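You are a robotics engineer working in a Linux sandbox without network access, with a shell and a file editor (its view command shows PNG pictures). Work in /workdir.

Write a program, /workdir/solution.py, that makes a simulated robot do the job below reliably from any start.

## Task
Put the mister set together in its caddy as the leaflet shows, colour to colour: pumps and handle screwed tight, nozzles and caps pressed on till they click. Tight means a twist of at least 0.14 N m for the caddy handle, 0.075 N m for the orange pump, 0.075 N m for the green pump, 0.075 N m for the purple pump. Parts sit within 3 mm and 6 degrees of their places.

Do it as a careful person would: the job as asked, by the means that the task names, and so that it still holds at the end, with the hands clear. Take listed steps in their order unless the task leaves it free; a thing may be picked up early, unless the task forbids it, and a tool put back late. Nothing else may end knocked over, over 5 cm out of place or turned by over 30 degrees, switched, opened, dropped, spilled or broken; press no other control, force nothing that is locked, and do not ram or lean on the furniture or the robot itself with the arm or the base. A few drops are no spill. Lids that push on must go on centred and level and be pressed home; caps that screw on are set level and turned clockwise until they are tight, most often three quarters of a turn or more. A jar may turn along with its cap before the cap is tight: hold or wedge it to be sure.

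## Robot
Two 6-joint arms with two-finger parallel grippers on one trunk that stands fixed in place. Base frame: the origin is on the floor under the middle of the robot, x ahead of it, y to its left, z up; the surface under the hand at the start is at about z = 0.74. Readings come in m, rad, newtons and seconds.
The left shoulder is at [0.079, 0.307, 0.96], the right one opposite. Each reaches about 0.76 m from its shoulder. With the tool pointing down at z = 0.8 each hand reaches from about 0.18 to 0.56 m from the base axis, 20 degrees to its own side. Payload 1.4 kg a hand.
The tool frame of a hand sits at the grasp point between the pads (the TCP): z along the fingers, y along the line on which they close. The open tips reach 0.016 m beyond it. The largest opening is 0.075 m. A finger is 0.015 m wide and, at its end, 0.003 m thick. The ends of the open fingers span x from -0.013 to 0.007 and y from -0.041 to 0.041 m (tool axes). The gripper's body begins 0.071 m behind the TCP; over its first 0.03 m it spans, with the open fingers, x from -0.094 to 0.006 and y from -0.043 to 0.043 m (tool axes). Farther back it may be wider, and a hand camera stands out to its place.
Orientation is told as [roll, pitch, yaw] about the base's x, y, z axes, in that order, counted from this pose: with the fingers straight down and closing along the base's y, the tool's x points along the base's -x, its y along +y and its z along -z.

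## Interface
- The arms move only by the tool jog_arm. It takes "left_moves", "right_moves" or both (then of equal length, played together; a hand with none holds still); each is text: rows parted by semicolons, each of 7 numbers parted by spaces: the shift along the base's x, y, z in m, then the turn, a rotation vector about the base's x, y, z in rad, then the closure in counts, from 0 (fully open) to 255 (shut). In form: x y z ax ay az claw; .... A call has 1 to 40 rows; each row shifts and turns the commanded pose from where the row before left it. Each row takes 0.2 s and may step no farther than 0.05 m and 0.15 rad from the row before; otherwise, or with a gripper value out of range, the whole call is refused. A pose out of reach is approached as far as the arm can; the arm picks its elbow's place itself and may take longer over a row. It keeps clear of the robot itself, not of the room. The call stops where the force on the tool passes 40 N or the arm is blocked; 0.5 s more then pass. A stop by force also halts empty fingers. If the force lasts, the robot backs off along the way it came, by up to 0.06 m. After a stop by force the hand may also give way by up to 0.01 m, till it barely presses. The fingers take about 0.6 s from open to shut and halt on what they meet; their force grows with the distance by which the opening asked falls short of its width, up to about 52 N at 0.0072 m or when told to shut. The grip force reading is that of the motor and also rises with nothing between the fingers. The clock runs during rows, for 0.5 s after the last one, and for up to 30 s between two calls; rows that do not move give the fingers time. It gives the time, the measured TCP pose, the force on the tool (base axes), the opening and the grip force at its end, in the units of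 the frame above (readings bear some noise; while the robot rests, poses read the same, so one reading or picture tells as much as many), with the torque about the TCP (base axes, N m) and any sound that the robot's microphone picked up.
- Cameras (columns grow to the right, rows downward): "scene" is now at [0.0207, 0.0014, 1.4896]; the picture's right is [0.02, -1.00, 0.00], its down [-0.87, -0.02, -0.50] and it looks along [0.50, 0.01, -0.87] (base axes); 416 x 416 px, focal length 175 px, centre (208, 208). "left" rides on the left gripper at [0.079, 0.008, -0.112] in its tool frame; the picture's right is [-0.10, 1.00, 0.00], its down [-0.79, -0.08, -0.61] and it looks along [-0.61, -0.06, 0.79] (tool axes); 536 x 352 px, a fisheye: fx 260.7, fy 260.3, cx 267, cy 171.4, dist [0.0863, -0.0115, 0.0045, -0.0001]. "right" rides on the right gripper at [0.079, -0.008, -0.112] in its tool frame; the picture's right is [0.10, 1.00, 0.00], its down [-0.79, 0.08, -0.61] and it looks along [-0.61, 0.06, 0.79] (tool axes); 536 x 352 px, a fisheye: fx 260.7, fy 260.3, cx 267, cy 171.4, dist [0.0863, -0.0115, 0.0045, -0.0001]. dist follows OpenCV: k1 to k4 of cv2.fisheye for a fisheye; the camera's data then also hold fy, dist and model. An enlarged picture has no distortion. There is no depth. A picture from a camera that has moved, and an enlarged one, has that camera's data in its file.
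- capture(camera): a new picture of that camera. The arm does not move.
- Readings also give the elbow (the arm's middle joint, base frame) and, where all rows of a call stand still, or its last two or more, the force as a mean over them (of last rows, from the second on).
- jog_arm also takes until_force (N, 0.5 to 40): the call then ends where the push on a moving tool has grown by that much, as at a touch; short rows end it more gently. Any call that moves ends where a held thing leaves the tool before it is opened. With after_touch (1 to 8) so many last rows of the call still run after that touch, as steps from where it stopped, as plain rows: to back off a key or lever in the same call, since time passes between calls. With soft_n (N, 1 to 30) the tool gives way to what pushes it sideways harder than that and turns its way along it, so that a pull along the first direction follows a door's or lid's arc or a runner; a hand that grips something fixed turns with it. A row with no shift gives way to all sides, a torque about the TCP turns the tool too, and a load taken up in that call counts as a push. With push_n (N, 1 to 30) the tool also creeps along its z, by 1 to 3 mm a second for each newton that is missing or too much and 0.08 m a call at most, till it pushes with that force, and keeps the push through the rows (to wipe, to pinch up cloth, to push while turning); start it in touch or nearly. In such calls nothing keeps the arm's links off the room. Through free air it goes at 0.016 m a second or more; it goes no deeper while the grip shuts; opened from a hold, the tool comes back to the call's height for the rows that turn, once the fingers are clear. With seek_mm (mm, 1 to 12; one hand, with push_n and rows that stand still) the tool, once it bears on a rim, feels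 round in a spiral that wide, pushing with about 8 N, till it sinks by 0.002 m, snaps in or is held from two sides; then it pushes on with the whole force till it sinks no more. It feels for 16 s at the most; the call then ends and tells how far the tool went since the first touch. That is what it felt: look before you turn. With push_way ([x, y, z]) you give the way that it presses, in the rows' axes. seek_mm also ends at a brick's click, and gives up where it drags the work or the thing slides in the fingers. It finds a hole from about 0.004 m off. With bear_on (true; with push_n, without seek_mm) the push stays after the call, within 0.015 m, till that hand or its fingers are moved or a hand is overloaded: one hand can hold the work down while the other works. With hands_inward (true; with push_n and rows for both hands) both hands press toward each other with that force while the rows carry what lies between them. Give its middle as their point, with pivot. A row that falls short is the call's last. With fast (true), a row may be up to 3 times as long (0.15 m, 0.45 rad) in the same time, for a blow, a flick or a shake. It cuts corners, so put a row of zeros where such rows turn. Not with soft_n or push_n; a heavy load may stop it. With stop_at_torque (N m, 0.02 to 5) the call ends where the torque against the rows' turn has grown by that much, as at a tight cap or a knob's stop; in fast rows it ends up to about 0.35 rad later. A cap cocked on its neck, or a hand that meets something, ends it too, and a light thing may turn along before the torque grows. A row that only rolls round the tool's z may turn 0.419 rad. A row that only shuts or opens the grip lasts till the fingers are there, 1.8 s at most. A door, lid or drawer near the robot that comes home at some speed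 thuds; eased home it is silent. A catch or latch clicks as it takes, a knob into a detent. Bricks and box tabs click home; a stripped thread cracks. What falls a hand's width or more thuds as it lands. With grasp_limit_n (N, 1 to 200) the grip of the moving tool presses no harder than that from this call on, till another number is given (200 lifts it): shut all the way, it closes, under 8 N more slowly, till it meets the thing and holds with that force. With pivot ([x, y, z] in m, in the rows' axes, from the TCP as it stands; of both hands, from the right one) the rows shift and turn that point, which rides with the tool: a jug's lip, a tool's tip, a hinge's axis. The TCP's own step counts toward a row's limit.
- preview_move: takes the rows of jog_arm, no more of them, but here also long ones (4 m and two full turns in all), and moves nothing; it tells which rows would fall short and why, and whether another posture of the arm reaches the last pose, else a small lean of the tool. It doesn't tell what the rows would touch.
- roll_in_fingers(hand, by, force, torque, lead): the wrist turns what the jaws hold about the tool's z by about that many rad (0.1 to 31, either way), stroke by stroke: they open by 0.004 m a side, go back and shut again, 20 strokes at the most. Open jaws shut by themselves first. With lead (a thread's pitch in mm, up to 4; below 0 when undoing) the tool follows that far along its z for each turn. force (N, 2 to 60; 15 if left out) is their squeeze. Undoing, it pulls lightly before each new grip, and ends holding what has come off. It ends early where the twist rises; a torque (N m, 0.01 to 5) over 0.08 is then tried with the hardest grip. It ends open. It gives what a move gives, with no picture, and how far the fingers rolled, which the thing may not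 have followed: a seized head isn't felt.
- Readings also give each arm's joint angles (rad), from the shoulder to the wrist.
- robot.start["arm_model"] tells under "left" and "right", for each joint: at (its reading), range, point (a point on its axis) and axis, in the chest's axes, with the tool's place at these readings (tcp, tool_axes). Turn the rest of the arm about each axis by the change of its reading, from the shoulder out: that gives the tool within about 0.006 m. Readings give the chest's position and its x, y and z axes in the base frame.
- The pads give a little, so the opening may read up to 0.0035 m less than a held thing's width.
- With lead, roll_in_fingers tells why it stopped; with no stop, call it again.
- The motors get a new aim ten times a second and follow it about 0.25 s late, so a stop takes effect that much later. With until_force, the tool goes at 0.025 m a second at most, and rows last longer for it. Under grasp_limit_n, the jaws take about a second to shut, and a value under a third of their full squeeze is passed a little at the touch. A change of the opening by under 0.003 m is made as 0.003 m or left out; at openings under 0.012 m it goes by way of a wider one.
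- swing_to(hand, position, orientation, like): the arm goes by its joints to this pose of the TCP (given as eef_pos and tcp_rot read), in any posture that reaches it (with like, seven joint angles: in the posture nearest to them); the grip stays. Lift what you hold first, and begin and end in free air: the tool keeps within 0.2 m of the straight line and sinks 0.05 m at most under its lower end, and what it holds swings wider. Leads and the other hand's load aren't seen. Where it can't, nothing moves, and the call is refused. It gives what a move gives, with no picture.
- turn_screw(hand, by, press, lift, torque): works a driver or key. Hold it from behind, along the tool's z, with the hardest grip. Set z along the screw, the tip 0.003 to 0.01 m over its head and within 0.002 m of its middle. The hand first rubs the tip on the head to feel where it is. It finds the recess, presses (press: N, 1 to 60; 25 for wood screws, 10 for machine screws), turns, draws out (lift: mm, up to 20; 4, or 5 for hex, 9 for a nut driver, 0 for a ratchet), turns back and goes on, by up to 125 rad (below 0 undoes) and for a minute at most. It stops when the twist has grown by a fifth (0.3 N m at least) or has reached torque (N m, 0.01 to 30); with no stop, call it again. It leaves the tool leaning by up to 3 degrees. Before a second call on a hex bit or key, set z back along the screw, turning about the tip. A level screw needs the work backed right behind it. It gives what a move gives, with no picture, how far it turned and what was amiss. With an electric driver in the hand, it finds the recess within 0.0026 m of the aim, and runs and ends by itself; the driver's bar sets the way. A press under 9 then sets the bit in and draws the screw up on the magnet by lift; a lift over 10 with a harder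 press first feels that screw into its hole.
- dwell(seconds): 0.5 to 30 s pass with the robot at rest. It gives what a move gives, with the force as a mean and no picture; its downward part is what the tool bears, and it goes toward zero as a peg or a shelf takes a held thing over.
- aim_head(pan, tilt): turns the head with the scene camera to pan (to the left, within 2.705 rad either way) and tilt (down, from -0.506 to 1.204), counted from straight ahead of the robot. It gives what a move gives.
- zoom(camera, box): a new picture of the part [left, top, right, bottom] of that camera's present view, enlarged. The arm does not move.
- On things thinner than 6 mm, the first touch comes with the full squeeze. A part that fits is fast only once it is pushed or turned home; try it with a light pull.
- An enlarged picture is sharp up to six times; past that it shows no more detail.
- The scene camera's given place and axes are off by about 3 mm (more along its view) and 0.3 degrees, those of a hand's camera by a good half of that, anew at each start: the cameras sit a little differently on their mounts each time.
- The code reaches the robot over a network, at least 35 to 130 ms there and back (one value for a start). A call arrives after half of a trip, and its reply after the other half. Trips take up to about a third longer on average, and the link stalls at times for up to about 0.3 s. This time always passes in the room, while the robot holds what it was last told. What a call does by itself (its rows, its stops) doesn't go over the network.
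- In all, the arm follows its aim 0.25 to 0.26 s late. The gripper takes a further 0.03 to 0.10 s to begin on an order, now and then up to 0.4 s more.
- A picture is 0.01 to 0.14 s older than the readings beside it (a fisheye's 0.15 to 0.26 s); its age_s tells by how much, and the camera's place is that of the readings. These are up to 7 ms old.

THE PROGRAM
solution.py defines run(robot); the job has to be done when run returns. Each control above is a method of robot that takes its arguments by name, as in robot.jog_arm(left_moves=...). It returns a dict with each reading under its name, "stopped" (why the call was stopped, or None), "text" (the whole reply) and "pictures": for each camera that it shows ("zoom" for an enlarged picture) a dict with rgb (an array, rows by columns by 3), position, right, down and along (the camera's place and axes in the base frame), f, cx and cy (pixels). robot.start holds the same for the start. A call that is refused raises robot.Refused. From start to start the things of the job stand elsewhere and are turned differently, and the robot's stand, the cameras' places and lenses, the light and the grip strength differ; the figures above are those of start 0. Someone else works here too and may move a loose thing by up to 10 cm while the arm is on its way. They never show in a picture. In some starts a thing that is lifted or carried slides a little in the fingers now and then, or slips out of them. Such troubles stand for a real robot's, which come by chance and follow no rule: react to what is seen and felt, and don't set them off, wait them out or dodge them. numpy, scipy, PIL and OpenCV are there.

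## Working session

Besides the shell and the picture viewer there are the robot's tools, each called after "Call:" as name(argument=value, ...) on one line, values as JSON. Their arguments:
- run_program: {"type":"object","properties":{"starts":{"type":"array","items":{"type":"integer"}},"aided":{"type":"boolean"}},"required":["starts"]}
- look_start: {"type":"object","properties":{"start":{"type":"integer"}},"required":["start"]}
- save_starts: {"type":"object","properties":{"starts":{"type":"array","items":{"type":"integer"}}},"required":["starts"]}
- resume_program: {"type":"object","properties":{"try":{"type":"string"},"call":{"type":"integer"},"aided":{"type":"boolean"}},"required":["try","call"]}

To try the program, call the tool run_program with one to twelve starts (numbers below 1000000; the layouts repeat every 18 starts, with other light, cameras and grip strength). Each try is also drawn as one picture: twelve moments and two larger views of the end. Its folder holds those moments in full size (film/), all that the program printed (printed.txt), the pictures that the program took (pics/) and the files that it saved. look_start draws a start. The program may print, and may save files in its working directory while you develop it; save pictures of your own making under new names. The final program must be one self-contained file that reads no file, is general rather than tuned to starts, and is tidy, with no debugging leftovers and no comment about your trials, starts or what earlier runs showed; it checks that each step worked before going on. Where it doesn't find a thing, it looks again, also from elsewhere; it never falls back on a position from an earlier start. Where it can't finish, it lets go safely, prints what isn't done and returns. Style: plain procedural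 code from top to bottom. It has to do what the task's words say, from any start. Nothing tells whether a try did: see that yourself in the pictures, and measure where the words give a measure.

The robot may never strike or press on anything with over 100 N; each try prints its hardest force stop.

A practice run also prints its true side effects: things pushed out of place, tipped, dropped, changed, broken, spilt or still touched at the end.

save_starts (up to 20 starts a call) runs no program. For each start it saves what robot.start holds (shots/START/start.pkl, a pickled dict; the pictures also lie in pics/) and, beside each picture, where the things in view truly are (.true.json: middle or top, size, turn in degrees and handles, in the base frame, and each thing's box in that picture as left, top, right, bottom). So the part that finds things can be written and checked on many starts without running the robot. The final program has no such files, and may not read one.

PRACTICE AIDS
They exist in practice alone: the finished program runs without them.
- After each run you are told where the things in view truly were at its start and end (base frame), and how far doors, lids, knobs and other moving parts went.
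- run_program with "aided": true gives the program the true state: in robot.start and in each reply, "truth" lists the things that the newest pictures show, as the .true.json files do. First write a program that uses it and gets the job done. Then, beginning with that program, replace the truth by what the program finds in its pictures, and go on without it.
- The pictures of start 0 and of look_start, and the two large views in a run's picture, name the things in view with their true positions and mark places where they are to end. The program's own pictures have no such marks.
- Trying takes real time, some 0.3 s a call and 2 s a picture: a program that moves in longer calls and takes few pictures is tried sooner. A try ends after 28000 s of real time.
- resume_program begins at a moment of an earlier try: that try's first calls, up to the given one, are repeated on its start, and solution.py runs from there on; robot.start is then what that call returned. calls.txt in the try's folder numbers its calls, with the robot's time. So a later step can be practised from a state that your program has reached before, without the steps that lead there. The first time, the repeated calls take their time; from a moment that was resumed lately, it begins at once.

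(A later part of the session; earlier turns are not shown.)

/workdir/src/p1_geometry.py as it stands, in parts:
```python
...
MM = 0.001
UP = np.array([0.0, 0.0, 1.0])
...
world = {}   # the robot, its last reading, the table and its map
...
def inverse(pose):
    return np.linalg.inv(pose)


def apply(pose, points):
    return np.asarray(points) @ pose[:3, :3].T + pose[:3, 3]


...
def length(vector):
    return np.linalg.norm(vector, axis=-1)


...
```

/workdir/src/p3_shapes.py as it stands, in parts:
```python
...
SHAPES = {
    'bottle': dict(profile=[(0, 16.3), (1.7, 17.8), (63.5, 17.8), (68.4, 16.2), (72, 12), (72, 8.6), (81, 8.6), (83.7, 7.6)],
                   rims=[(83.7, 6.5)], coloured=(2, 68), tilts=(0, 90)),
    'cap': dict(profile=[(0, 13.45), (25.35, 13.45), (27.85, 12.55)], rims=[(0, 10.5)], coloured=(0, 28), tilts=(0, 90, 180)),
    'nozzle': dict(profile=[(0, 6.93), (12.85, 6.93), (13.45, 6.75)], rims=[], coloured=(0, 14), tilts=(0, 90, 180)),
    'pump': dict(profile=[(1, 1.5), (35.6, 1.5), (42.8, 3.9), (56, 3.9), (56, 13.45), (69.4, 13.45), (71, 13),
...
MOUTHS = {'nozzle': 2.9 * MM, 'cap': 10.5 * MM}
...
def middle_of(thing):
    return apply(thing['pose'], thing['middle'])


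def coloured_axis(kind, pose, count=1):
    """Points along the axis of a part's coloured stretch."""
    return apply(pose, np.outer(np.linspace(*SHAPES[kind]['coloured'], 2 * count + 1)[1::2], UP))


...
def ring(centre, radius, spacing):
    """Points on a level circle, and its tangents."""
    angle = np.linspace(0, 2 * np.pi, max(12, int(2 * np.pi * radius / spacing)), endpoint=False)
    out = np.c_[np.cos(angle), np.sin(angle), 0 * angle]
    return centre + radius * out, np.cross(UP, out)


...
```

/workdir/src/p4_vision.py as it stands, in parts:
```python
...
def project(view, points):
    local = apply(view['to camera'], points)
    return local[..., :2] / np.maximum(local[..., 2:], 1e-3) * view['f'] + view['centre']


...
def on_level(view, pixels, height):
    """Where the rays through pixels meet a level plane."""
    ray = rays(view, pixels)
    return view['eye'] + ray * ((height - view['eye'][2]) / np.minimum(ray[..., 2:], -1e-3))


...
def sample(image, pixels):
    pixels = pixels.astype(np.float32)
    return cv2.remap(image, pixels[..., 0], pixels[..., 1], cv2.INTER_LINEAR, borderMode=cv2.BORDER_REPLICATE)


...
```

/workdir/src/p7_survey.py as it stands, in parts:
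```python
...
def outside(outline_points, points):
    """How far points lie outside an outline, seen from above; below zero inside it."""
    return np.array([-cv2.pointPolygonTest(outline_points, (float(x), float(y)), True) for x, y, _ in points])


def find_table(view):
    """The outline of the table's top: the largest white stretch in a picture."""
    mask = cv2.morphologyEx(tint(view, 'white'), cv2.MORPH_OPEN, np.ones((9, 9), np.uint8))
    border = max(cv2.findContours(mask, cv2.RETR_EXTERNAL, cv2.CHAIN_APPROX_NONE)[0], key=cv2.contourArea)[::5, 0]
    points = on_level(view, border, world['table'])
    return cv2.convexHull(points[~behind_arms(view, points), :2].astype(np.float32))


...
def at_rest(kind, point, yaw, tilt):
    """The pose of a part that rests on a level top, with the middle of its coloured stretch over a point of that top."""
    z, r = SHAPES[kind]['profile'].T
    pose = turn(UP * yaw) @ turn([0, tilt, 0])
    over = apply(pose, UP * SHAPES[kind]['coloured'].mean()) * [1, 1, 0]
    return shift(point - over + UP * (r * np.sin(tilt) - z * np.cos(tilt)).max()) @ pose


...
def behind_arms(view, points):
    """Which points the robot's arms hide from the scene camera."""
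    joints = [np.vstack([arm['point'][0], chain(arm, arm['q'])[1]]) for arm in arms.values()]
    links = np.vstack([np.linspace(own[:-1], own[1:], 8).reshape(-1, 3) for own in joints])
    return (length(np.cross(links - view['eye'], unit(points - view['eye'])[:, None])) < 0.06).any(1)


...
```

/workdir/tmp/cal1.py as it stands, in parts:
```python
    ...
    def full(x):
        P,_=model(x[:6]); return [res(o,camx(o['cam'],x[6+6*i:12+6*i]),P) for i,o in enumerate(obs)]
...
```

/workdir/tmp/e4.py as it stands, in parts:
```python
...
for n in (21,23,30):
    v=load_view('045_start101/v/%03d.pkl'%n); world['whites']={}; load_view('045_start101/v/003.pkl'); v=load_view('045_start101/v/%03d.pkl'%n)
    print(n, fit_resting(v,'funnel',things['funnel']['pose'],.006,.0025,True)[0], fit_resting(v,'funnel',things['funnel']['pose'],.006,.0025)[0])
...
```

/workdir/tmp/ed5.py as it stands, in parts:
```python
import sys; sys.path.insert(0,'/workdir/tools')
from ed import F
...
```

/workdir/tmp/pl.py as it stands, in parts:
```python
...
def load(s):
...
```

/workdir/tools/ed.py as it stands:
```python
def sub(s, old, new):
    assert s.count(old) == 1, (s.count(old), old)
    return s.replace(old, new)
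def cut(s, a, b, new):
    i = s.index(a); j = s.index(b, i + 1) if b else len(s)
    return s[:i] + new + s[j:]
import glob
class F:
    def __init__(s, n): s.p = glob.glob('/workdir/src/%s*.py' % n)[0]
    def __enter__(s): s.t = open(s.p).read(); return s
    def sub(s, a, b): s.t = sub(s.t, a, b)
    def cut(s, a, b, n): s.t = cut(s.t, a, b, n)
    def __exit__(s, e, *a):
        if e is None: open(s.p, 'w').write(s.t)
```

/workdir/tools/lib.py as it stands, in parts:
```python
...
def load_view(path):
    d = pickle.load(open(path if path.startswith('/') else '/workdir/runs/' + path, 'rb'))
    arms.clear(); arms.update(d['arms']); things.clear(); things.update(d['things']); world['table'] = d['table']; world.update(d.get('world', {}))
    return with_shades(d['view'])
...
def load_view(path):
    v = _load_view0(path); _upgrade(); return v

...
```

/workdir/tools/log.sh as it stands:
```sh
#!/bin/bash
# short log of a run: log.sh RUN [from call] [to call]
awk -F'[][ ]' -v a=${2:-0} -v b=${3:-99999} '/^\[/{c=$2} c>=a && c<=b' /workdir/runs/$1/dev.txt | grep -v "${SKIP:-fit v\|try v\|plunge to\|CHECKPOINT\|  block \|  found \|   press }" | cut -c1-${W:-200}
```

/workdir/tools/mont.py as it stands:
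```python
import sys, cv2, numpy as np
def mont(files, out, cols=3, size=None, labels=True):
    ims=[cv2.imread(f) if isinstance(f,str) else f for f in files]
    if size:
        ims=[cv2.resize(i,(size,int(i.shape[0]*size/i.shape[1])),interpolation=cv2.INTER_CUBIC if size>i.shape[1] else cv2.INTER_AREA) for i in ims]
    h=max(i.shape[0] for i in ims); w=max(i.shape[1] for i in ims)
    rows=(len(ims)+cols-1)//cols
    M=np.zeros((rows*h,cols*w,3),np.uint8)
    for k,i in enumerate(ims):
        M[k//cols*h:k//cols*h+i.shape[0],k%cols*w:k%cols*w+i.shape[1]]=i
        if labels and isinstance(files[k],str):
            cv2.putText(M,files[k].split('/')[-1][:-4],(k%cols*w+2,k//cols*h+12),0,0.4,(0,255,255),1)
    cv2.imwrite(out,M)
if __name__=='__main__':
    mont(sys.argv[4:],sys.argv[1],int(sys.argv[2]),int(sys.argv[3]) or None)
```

View /workdir/tmp/m.png

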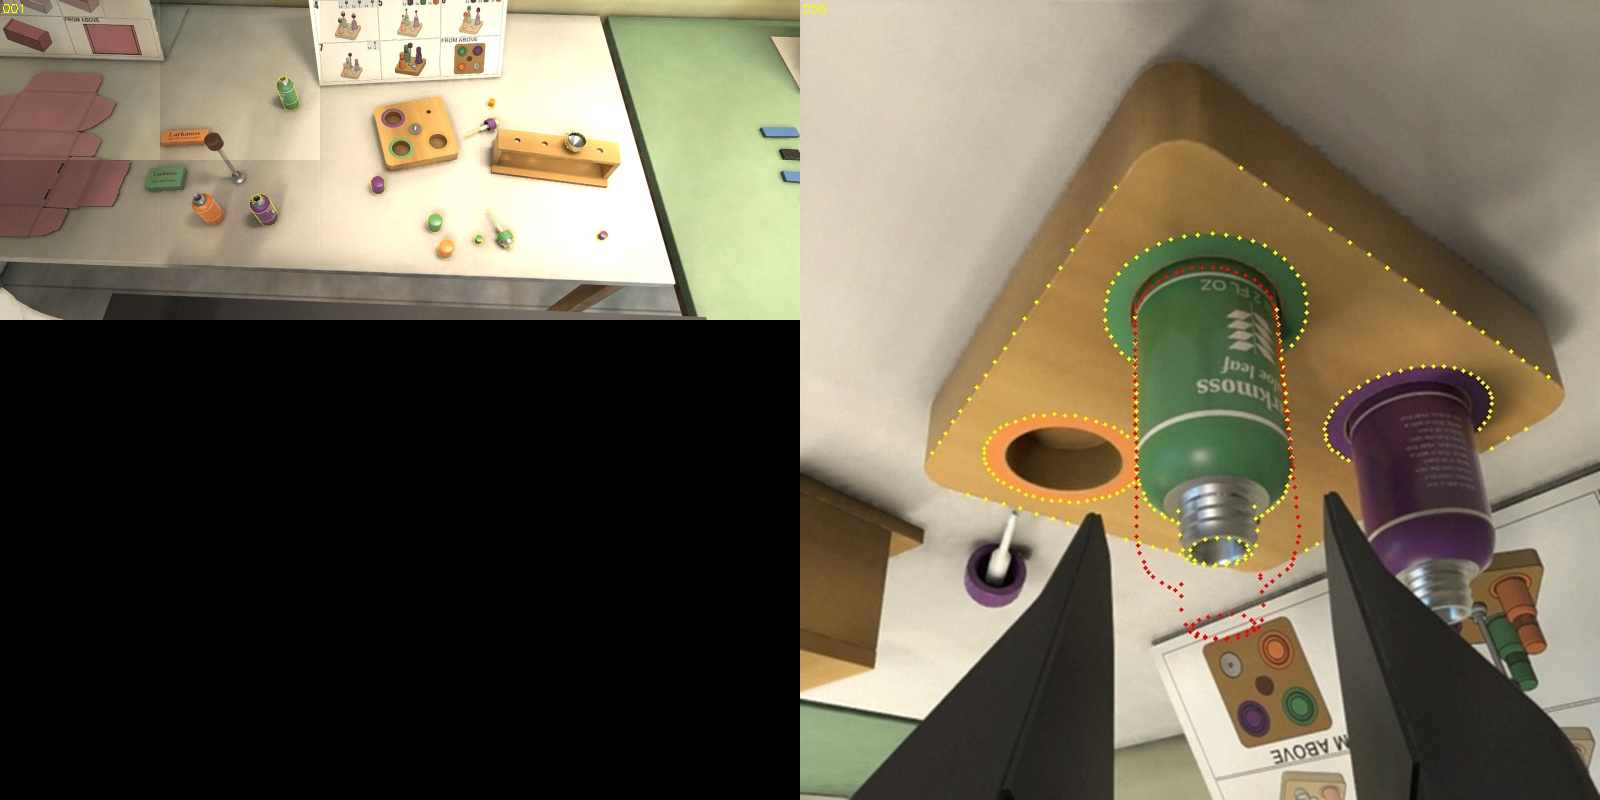

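```bash
cd /workdir && cat > tmp/g1.py <<'EOF'
import sys; sys.path.insert(0,'/workdir/tools')
from lib import *
def find_table2(view):
    shades = np.log(view['smooth'] + 4) - view['white']
    bright = shades.mean(2)
    chroma = np.hypot(shades[..., 0] - shades[..., 1], shades[..., 1] - shades[..., 2])
    even = cv2.morphologyEx(bright, cv2.MORPH_GRADIENT, np.ones((5, 5), np.uint8)) < 0.25
    mask = cv2.morphologyEx(((chroma < 0.1) & (bright > -0.75) & even).astype(np.uint8), cv2.MORPH_OPEN, np.ones((9, 9), np.uint8))
    border = max(cv2.findContours(mask, cv2.RETR_EXTERNAL, cv2.CHAIN_APPROX_NONE)[0], key=cv2.contourArea)[::5, 0]
    points = on_level(view, border, world['table'])
    return cv2.convexHull(points[~behind_arms(view, points), :2].astype(np.float32))
ims=[]
for f in sorted(glob.glob('runs/0[34]*/v/001.pkl'))[::-1]:
    run=f.split('/')[1]
    if int(run[:3])<39 or int(run[:3]) in (40,47,48): continue
    world.clear()
    try: v=load_view(f[5:]); T=pickle.load(open(f.replace('001','015'),'rb'))['truth']
    except Exception as e: continue
    if v['camera']!='scene' or not T: continue
    P=np.array([t['centre'] for n,t in T.items() if any(k in n for k in ('bottle','pump','nozzle','cap','handle','funnel'))])
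    a,b=find_table(v),find_table2(v)
    ma,mb=-outside(a,P).max(),-outside(b,P).max()
    grow=cv2.contourArea(b)/cv2.contourArea(a)
    flag=ma<0.02 or mb<0.02 or abs(grow-1)>.06
    if flag:
        print(run,'margins %.0f %.0f grow %.2f'%(ma*1000,mb*1000,grow))
        im=v['rgb'][...,::-1].copy()
        for o,c in ((a,(0,0,255)),(b,(255,0,0))): cv2.polylines(im,[project(v,np.c_[o[:,0],np.full(len(o),world['table'])]).astype(np.int32)],True,c,6)
        ims.append(cv2.resize(im,(380,190))); cv2.putText(ims[-1],run[-3:],(5,15),0,.5,(0,255,255))
while len(ims)%4: ims.append(0*ims[0])
cv2.imwrite('tmp/m.png',np.vstack([np.hstack(ims[i:i+4]) for i in range(0,min(len(ims),24),4)]))
EOF
OMP_NUM_THREADS=1 python3 tmp/g1.py
```

```text
049_start141 margins -99 48 grow 1.48
049_start135 margins 55 53 grow 0.83
049_start132 margins 65 66 grow 1.22
049_start129 margins 73 71 grow 0.94
049_start126 margins 21 19 grow 1.03
046_start112 margins 48 46 grow 1.08
045_start92 margins -94 77 grow 1.12
045_start102 margins 44 42 grow 1.23
044_start87 margins 43 41 grow 0.88
044_start85 margins 37 35 grow 1.11
044_start80 margins 76 75 grow 1.12
043_start67 margins 44 42 grow 0.87
042_start59 margins 20 18 grow 0.82
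042_start57 margins 51 50 grow 0.94
```

View /workdir/tmp/m.png

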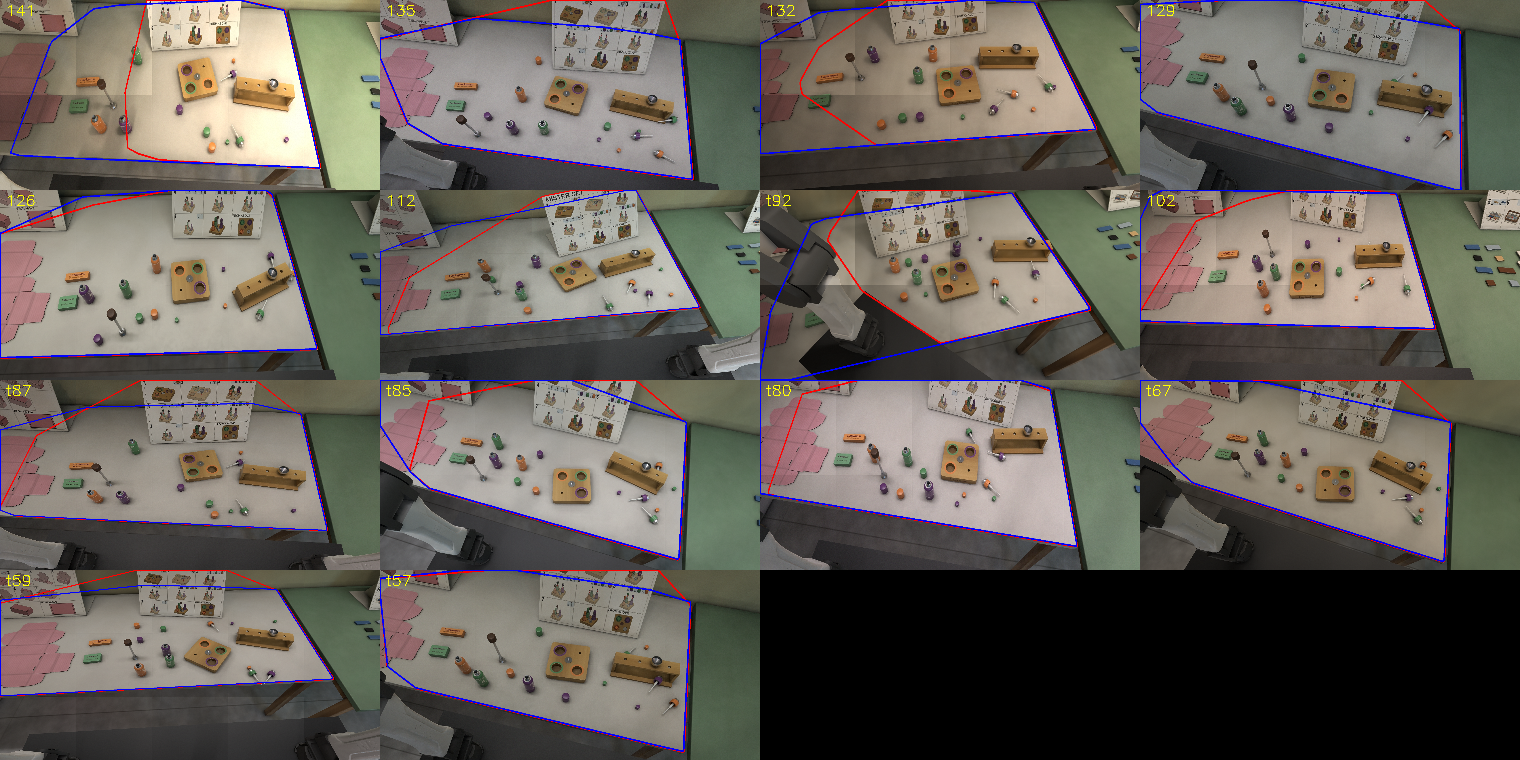

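```bash
cd /workdir && cat > tmp/ed2.py <<'EOF'
import sys; sys.path.insert(0,'tools')
from ed import F
with F('p7') as f:
    f.sub("""        view['tints']['white'] = ((chroma < 0.08) & (bright > -0.33)).astype(np.uint8)
""", """        even = cv2.morphologyEx(bright, cv2.MORPH_GRADIENT, np.ones((5, 5), np.uint8)) < 0.25
        view['tints']['white'] = ((chroma < 0.1) & (bright > -0.75) & even).astype(np.uint8)
""")
    f.sub('''def blobs(view, name, height):
    """The footholds of the clearest unexplained patches of a part's colour and size, taken to be at a height over them."""''',
    '''def blobs(view, name, height, beyond):
    """The footholds of the clearest unexplained patches of a part's colour and size, taken to be at a height over them.

    They may lie so far beyond the outline of the table.
    """''')
    f.sub("< (0.01 if view['camera'] == 'scene' else 0.2))]", "< beyond)]")
    f.sub("""        for foot in blobs(view, name, coloured_axis(kind, at_rest(kind, np.zeros(3), 0, tilt))[0, 2]):
""", """        height = coloured_axis(kind, at_rest(kind, np.zeros(3), 0, tilt))[0, 2]
        for foot in blobs(view, name, height, 0.01 if view['camera'] == 'scene' else 0.2):
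""")
    f.sub("blobs(view, name, height) + UP * height", "blobs(view, name, height, 0.2) + UP * height")
EOF
python3 tmp/ed2.py
awk '/DROPPING purple nozzle/{f=1} f' runs/049_start132/dev.txt | grep -v "fit v.* s \|CHECKPOINT\|  block \|   press " | awk '/mouth view/{g=1} g' | head -48 | cut -c1-170
```

```text
[854 1480s]    mouth view 0 facing 0.95 [0.84 0.36 0.31 0.24 0.29 0.22 0.23 0.27 0.23 0.28 0.2  0.21 0.22]
[854 1480s]    mouth 0.108 [0.03 0.05 0.07 0.08 0.09 0.09 0.13 0.24 0.24 0.28 0.51 0.54]
[854 1480s]    way up [ 0. -0. -1.]
[854 1480s]  plan purple nozzle right lean -150 span 14 roll 0.00 open 34 grasp 1.4 total 24.5
[858 1497s]   fit v128 r nozzle 0.91 n86 [-0.4  0.9  0.2] [0.1 0.  0. ]
[859 1499s]    reach miss [-0.53 -3.49 -0.16]
[860 1500s]    reach miss [-0.22 -2.04 -0.65]
[864 1505s]   fit v129 r nozzle 0.89 n132 [ 0.  -0.1  0.4] [ 1.3 -0.6  0. ]
[864 1505s]  put: cost 23.3 [ 383.58 -305.76  753.54] [ 0.81 -0.34 -0.48]
[867 1520s]   fit v130 r nozzle 0.93 n133 [-0.1  0.1  0. ] [0.4 0.  0.6]
[874 1531s]   fit v131 r nozzle 0.98 n85 [-4.7 -4.7 -1.4] [ 0.  -0.6 -3.1]
[874 1531s]    try v131 purple nozzle 0.99
[878 1537s]   fit v132 r nozzle 0.40 n103 [-1.  -0.4  0.2] [ 0.1 -0.   0. ]
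[878 1537s]   fit v132 r nozzle 0.25 n104 [-1.4 -0.2 -0.1] [ 0.   0.6 -7.1]
[878 1537s]   fit v132 r nozzle 0.17 n103 [-0.1  1.8  0.1] [-0.   3.9 -0.7]
[878 1537s]   fit v132 r nozzle 0.27 n104 [0.8 1.2 0. ] [-0.   1.6  3.7]
[878 1537s]   fit v132 r nozzle 0.83 n102 [-0.4 -0.   0.2] [-0.  -3.  18.1]
[878 1537s]   fit v132 r nozzle 0.80 n104 [-0.5  0.1  0.2] [-0.  -1.2  3.1]
[878 1537s]   fit v132 r nozzle 0.80 n105 [-0.5  0.2  0.2] [  0.   -1.2 -11.8]
[878 1537s]   fit v132 r nozzle 0.25 n105 [0.2 0.4 0.2] [  0.   -0.2 -10.6]
[878 1537s]   fit v132 r nozzle 0.18 n102 [ 1.8  0.7 -0.1] [-0.   0.2  4. ]
[878 1537s]   fit v132 r nozzle 0.23 n105 [ 2.5  0.1 -0.1] [-0.  -3.   8.8]
[878 1537s]   fit v132 r nozzle 0.91 n103 [0.7 0.9 0.2] [ 0.  -1.3 18.2]
[878 1537s]   fit v132 r nozzle 0.88 n103 [0.6 0.6 0.2] [-0.   2.5  3. ]
[878 1537s]   fit v132 r nozzle 0.87 n104 [0.7 0.5 0.2] [ -0.    2.4 -12. ]
[878 1537s]    mouth view 0 facing 0.10 [0.4  0.25 0.16 0.27 0.83 0.8  0.8  0.25 0.18 0.23 0.91 0.88 0.87]
[882 1543s]   fit v133 r nozzle 0.45 n102 [0.6 0.2 0. ] [ 0. -0.  0.]
[882 1543s]   fit v133 r nozzle 0.28 n107 [ 0.7  2.5 -0.1] [0.  1.1 1.4]
[882 1543s]   fit v133 r nozzle 0.16 n108 [-2.3  1.7 -0.8] [-0.   0.3  3.1]
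[882 1543s]   fit v133 r nozzle 0.29 n107 [-1.9  1.6 -1.1] [0.  0.2 5.5]
[882 1543s]   fit v133 r nozzle 0.58 n105 [-0.8  3.7 -0.4] [ 0.  -5.3 18. ]
[882 1543s]   fit v133 r nozzle 0.59 n104 [ 0.1  3.9 -0.3] [-0.  -5.5  3.3]
[882 1543s]   fit v133 r nozzle 0.60 n107 [ 0.9  3.9 -0.2] [  0.   -4.1 -13.2]
[882 1543s]   fit v133 r nozzle 0.27 n103 [ 1.4  3.4 -1.2] [ 0.  -1.3  6.9]
[882 1543s]   fit v133 r nozzle 0.33 n104 [ 2.5  4.5 -1.2] [ 0.   0.4 -0.2]
[882 1543s]   fit v133 r nozzle 0.44 n102 [ 0.5  0.7 -0.1] [-0.   0.  21.3]
[882 1543s]   fit v133 r nozzle 0.95 n103 [ 0.5 -0.3  0.1] [ 0.  -1.5 18.4]
[882 1543s]   fit v133 r nozzle 0.97 n103 [ 0.3 -0.4  0.1] [ 0.  -1.5  3.4]
[882 1543s]   fit v133 r nozzle 0.97 n103 [ 0.2 -0.5  0.1] [  0.   -1.6 -11.6]
[882 1543s]    mouth view 1 facing 0.78 [0.85 0.51 0.3  0.53 1.31 1.28 1.29 0.47 0.45 0.67 1.86 1.85 1.84]
[882 1543s]    mouth 0.055 [0.03 0.04 0.04 0.05 0.05 0.05 0.06 0.06 0.07 0.09 0.09 0.1 ]
[882 1543s]    way up [-0.89  0.45  0.03]
[882 1543s]  plan purple nozzle right lean 60 span 14 roll 0.00 open 24 grasp 4.8 total 14.9
[886 1550s]   fit v134 r nozzle 1.00 n82 [0.1 0.3 0. ] [ 0.  -0.4 -0.2]
[887 1552s]    reach miss [-1.31  1.73 -0.53]
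[888 1553s]    reach miss [-1.    0.18 -1.92]
[892 1558s]   fit v135 r nozzle 1.00 n59 [-0.  -0.3  0. ] [0.  0.1 0.7]
[892 1558s]  put: cost 10.9 seat [ 0. -0.  1.]
```

```bash
cd /workdir && cat > tmp/g2.py <<'EOF'
import re,glob,cv2,numpy as np,pickle
ims=[]
for f in sorted(glob.glob('runs/049*/dev.txt')):
    last=None
    for l in open(f):
        m=re.search(r'fit v(\d+) . (\w+)',l)
        if m: last=m.groups()
        m=re.search(r'mouth (\d\.\d+)',l)
        if m:
            p=f.replace('dev.txt','v/%03d.pkl'%int(last[0])); im=pickle.load(open(p,'rb'))['view']['rgb'][...,::-1]
            h=im.shape[0]; im=cv2.resize(im[h//6:-h//6,h//6:-h//6],(150,150),interpolation=cv2.INTER_AREA).copy()
            cv2.putText(im,'%s v%s %s'%(f[14:17],last[0],m.group(1)[1:]),(2,12),0,.42,(0,255,255)); ims.append((last[1],float(m.group(1)),im))
ims=[i[2] for i in sorted(ims,key=lambda i:i[:2])]
while len(ims)%10: ims.append(0*ims[0])
cv2.imwrite('tmp/m.png',np.vstack([np.hstack(ims[i:i+10]) for i in range(0,len(ims),10)]))
EOF
python3 tmp/g2.py; SKIP="fit v.* s \|CHECKPOINT\|  block \|   press " W=150 tools/log.sh 049_start132 893 915 | head -20
```

```text
[895 1565s]   fit v136 r caddy 1.00 n117 [-0.4 -0.  -0.6] [-0.   0.   0.1]
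[896 1565s]   fit v137 r nozzle 1.00 n22 [0.  0.  0.1] [ 0.3 -0.2  0. ]
[896 1565s]   fit v137 r bottle+pump 0.88 n31 [-0.2 -0.6  0.1] [0.1 0.1 0. ]
[896 1565s]   attempt purple nozzle 0 correction 0.0 0.0
[897 1568s]    plunge to 20.7 miss [ 0.34 -1.76  2.5 ] trim [0. 0. 0.]
[898 1570s]    plunge to 13.7 miss [ 0.19 -1.51 -2.59] trim [-0.34  1.76 -2.5 ]
[899 1570s]   fit v138 r nozzle 1.00 n27 [ 0.1 -0.   0.1] [-0.1 -0.2 -0. ]
[899 1570s]   fit v138 r bottle+pump 0.00 n9 [0. 0. 0.] [-0. -0.  0.]
[899 1570s] TROUBLE the seat of the purple nozzle is not where it was ['attempt', 'put_in', 'put_in', 'put_in', 'set_on_seat', 'enter', 'check_both']
[902 1573s]   fit v139 r nozzle 1.00 n59 [ 0.  -0.   0.1] [-0.1  0.2  0. ]
[913 1579s]    try v140 orange nozzle 1.00
[913 1579s]   found orange nozzle 1.00 [ 374.85 -147.53  741.17] [ 0. -0.  1.]
[913 1579s]  put: cost 19.5 [ 391.15 -305.58  744.49] [-0.28 -0.39  0.88]
```

View /workdir/tmp/m.png

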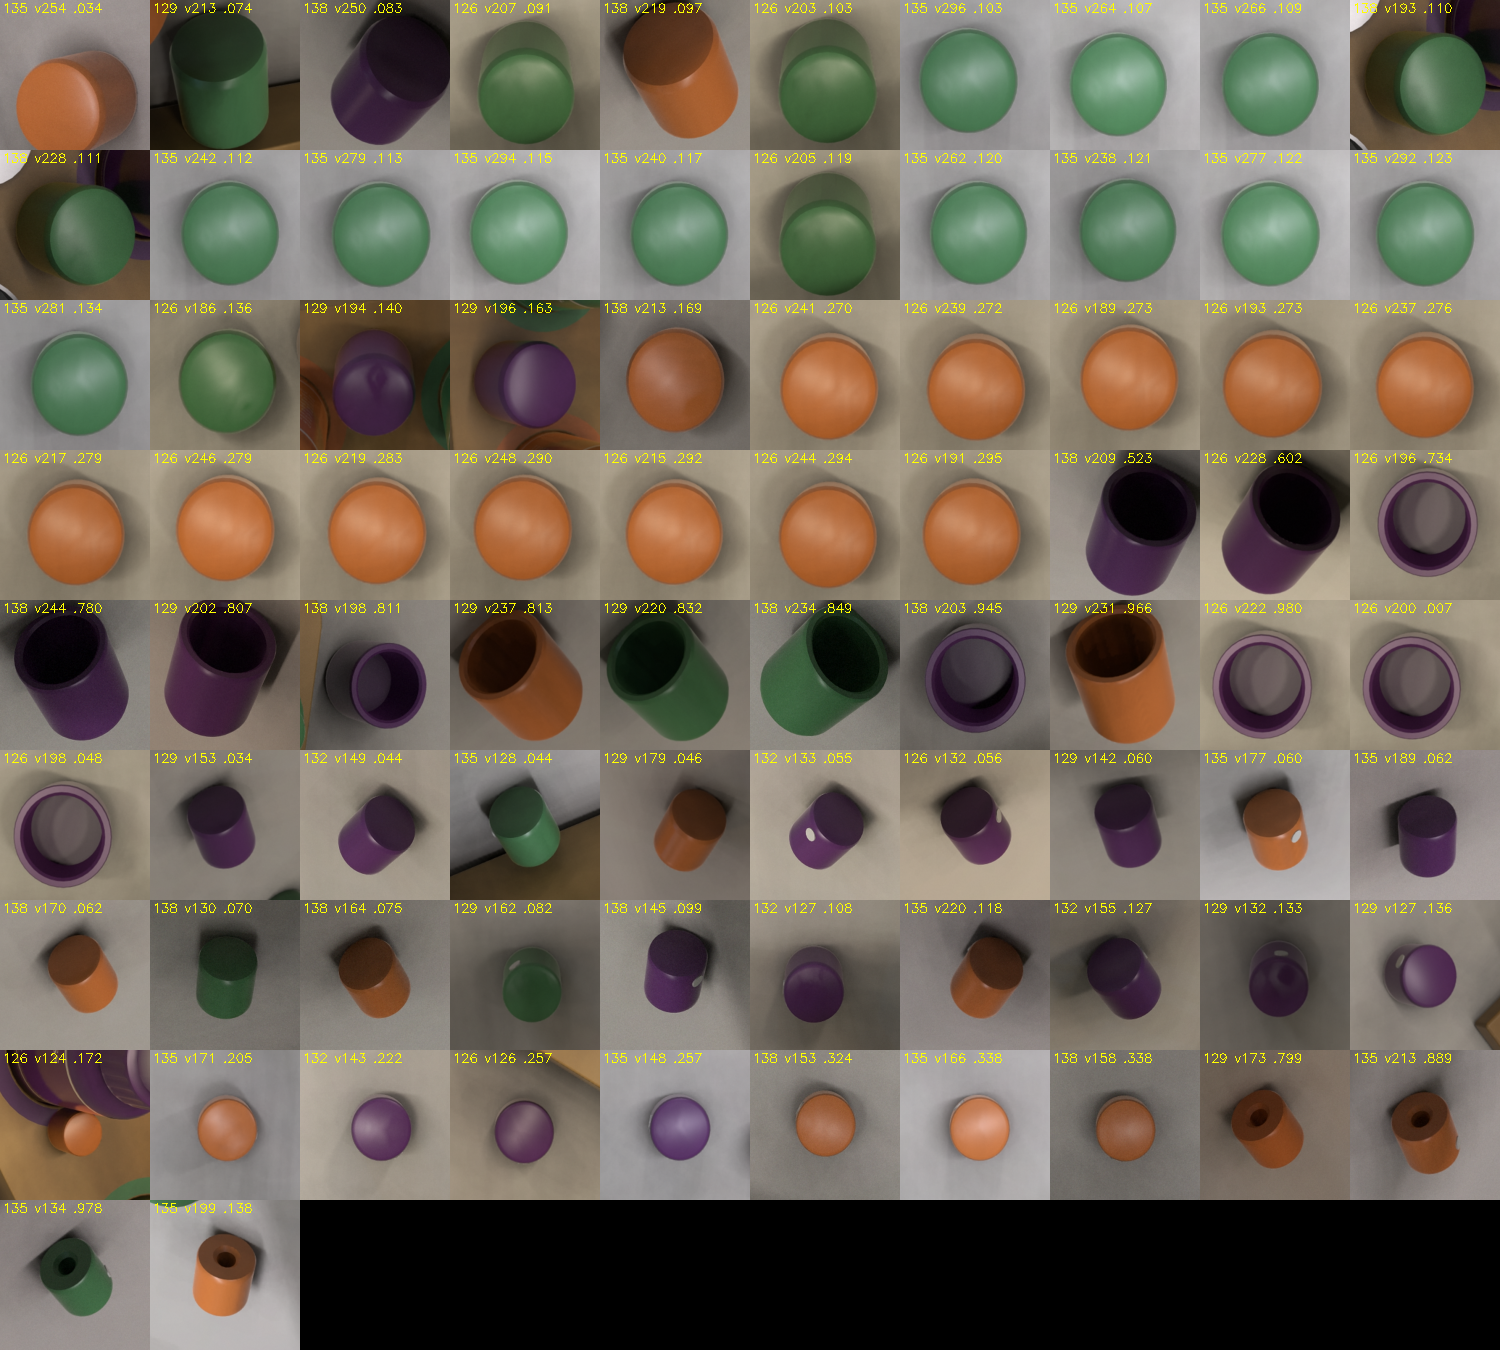

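```bash
cd /workdir && cat > tmp/g3.py <<'EOF'
import sys,re; sys.path.insert(0,'/workdir/tools')
from lib import *
rows=[]
for f in sorted(glob.glob('runs/049*/dev.txt')):
    last=None
    for l in open(f):
        m=re.search(r'fit v(\d+) . (\w+)',l)
        if m: last=m.groups()
        m=re.search(r'mouth (\d\.\d+)',l)
        if m:
            k=last[1]; nxt=pickle.load(open(f.replace('dev.txt','v/%03d.pkl'%(int(last[0])+1)),'rb'))['things']
            v=load_view(f[5:].replace('dev.txt','v/%03d.pkl'%int(last[0])))
            c=[t for t in nxt.values() if t['kind']==k and 'way up' in t]
            if not c: continue
            t=min(c,key=lambda t:length(project(v,middle_of(t))-v['centre']*0-np.array(v['rgb'].shape[1::-1])/2)); pose=t['pose']
            end=SHAPES[k]['height']*(apply(inverse(pose),v['eye'])[2]>0)
            i,o=(sample(v['shades'],project(v,apply(pose,ring(UP*end,MOUTHS[k]+off,1)[0]))[None])[0] for off in (-1.1*MM,1.1*MM))
            rows.append((k,float(m.group(1)),round(float(np.median(o[:,3]-i[:,3])),2)))
for k in MOUTHS: print(k,[r[1:] for r in sorted(rows) if r[0]==k and (r[1]>.16 or r[2]>.04)])
EOF
OMP_NUM_THREADS=1 python3 tmp/g3.py; SKIP="fit v.* s \|CHECKPOINT\|  block \|   press \|mouth\|plunge\|reach\|fit v.*nozzle" W=130 tools/log.sh 049_start132 914 1094 | tail -32
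```

```text
nozzle [(0.082, 0.05), (0.172, -0.04), (0.205, -0.07), (0.222, -0.13), (0.257, -0.17), (0.257, -0.16), (0.324, -0.13), (0.338, -0.14), (0.338, -0.12), (0.799, 0.63), (0.889, 0.71), (0.978, 0.9), (1.138, 0.83)]
cap [(0.163, -0.11), (0.169, -0.06), (0.27, -0.1), (0.272, -0.1), (0.273, -0.1), (0.273, -0.1), (0.276, -0.1), (0.279, -0.11), (0.279, -0.1), (0.283, -0.1), (0.29, -0.1), (0.292, -0.11), (0.294, -0.1), (0.295, -0.11), (0.523, 0.33), (0.602, 0.51), (0.734, 0.38), (0.78, 0.7), (0.807, 0.73), (0.811, 0.72), (0.813, 0.68), (0.832, 0.75), (0.849, 0.79), (0.945, 0.59), (0.966, 0.74), (0.98, 0.32), (1.007, 0.39), (1.048, 0.37)]
[923 1609s]    try v142 purple nozzle 0.90
[927 1615s]    way up [-0. -0. -1.]
[927 1615s]  plan purple nozzle right lean -150 span 14 roll 0.00 open 34 grasp 1.0 total 24.1
[937 1638s]  put: cost 23.3 [ 383.58 -305.76  753.54] [ 0.81 -0.34 -0.48]
[955 1673s]    way up [-0.89  0.46  0.04]
[955 1673s]  plan purple nozzle right lean 90 span 14 roll 0.00 open 24 grasp 4.1 total 21.4
[965 1696s]  put: cost 17.3 [ 389.9  -301.22  748.09] [-0.09 -1.    0.  ]
[983 1734s]    way up [ 0.09  1.   -0.03]
[983 1734s]  plan purple nozzle right lean -70 span 14 roll 0.00 open 24 grasp 8.4 total 14.2
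[993 1749s]  put: cost 6.2 seat [0. 0. 1.]
[996 1758s]   fit v158 r caddy 1.00 n32 [-0.1  0.5 -0.6] [ 0.  -0.   0.1]
[997 1758s]   fit v159 r bottle+pump 0.25 n101 [ 2.3  0.3 -3. ] [ 0.2  0.4 -0. ]
[997 1758s] TROUBLE the seat of the purple nozzle is not where it was ['attempt', 'put_in', 'put_in', 'put_in', 'set_on_seat', 'ch
[1011 1768s]  put: cost 6.1 seat [0. 0. 1.]
[1014 1779s]   fit v162 r caddy 1.00 n18 [ 0.3  0.5 -0.4] [-0.   0.   0.3]
[1015 1779s]   fit v163 r bottle+pump 0.32 n112 [ 2.9  1.3 -0. ] [-0.   0.2 -0. ]
[1015 1779s] TROUBLE the seat of the purple nozzle is not where it was ['attempt', 'put_in', 'put_in', 'put_in', 'set_on_seat', 'c
[1029 1788s]  put: cost 6.2 seat [0. 0. 1.]
[1032 1798s]   fit v166 r caddy 0.00 n4 [ 0. -0.  0.] [0. 0. 0.]
[1033 1798s]   fit v167 r bottle+pump 0.30 n106 [ 0.5  1.  -0.3] [-0.3  0.1  0. ]
[1033 1798s] TROUBLE the seat of the purple nozzle is not where it was ['attempt', 'put_in', 'put_in', 'put_in', 'set_on_seat', 'c
[1047 1807s]  put: cost 6.2 seat [0. 0. 1.]
[1050 1818s]   fit v170 r caddy 1.00 n36 [-0.1  0.6 -0.2] [ 0.  -0.   0.1]
[1051 1818s]   fit v171 r bottle+pump 0.37 n103 [ 0.3 -0.9 -0.5] [-0.   0.1 -0. ]
[1051 1818s] TROUBLE the seat of the purple nozzle is not where it was ['attempt', 'put_in', 'put_in', 'put_in', 'set_on_seat', 'c
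[1065 1826s]  put: cost 6.6 seat [0. 0. 1.]
[1068 1837s]   fit v174 r caddy 1.00 n28 [-0.3  0.2 -0.2] [-0. -0. -0.]
[1069 1837s]   fit v175 r bottle+pump 0.28 n95 [0.8 1.  5. ] [-0.2  0.  -0. ]
[1069 1837s] TROUBLE the seat of the purple nozzle is not where it was ['attempt', 'put_in', 'put_in', 'put_in', 'set_on_seat', 'c
[1083 1847s]  put: cost 10.3 [ 382.26 -308.19  748.09] [1. 0. 0.]
[1094 1877s] END cpu 231
```

```bash
cd /workdir && python3 tools/mont.py tmp/m.png 4 400 runs/049_start132/v/{136,137,138,139,140,158}.jpg runs/049_start132/film/0[89]*.png; sed -n 896,914p runs/049_start132/calls.txt | tr '\n' ';'; grep "ROBOT" runs/049_start132/dev.txt | cut -c1-90; python3 - <<'EOF'
import pickle
for n in range(136,159):
    t=pickle.load(open('/workdir/runs/049_start132/v/%03d.pkl'%n,'rb'))['truth']['purple bottle']; print(n,t['centre'],t['tilt'],end='; ')
EOF
```

```text
896 1565.3 s zoom;897 1568.1 s jog_arm;898 1570.5 s jog_arm;899 1570.6 s zoom;900 1572.3 s jog_arm;901 1573.2 s jog_arm;902 1573.2 s zoom;903 1578.8 s jog_arm;904 1578.9 s zoom;905 1579.0 s zoom;906 1579.1 s zoom;907 1579.2 s zoom;908 1579.3 s zoom;909 1579.4 s zoom;910 1579.5 s zoom;911 1579.6 s zoom;912 1579.7 s zoom;913 1579.8 s zoom;914 1597.5 s jog_arm;[100 175s]   ROBOT jog_arm ['heard: thud']
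[804 1419s]   ROBOT jog_arm ['heard: thud']
[833 1456s]   ROBOT jog_arm ['heard: thud']
136 [0.539, -0.106, 0.791] 0; 137 [0.539, -0.106, 0.791] 0; 138 [0.539, -0.107, 0.791] 0; 139 [0.54, -0.107, 0.83] 0; 140 [0.371, -0.188, 0.758] 90; 141 [0.371, -0.188, 0.758] 90; 142 [0.371, -0.188, 0.758] 90; 143 [0.371, -0.188, 0.758] 90; 144 [0.371, -0.188, 0.758] 90; 145 [0.371, -0.188, 0.758] 90; 146 [0.371, -0.188, 0.758] 90; 147 [0.371, -0.188, 0.758] 90; 148 [0.371, -0.188, 0.758] 90; 149 [0.371, -0.188, 0.758] 90; 150 [0.371, -0.188, 0.758] 90; 151 [0.371, -0.188, 0.758] 90; 152 [0.371, -0.188, 0.758] 90; 153 [0.371, -0.188, 0.758] 90; 154 [0.371, -0.188, 0.758] 90; 155 [0.371, -0.188, 0.758] 90; 156 [0.371, -0.188, 0.758] 90; 157 [0.371, -0.188, 0.758] 90; 158 [0.371, -0.188, 0.758] 90; 
```

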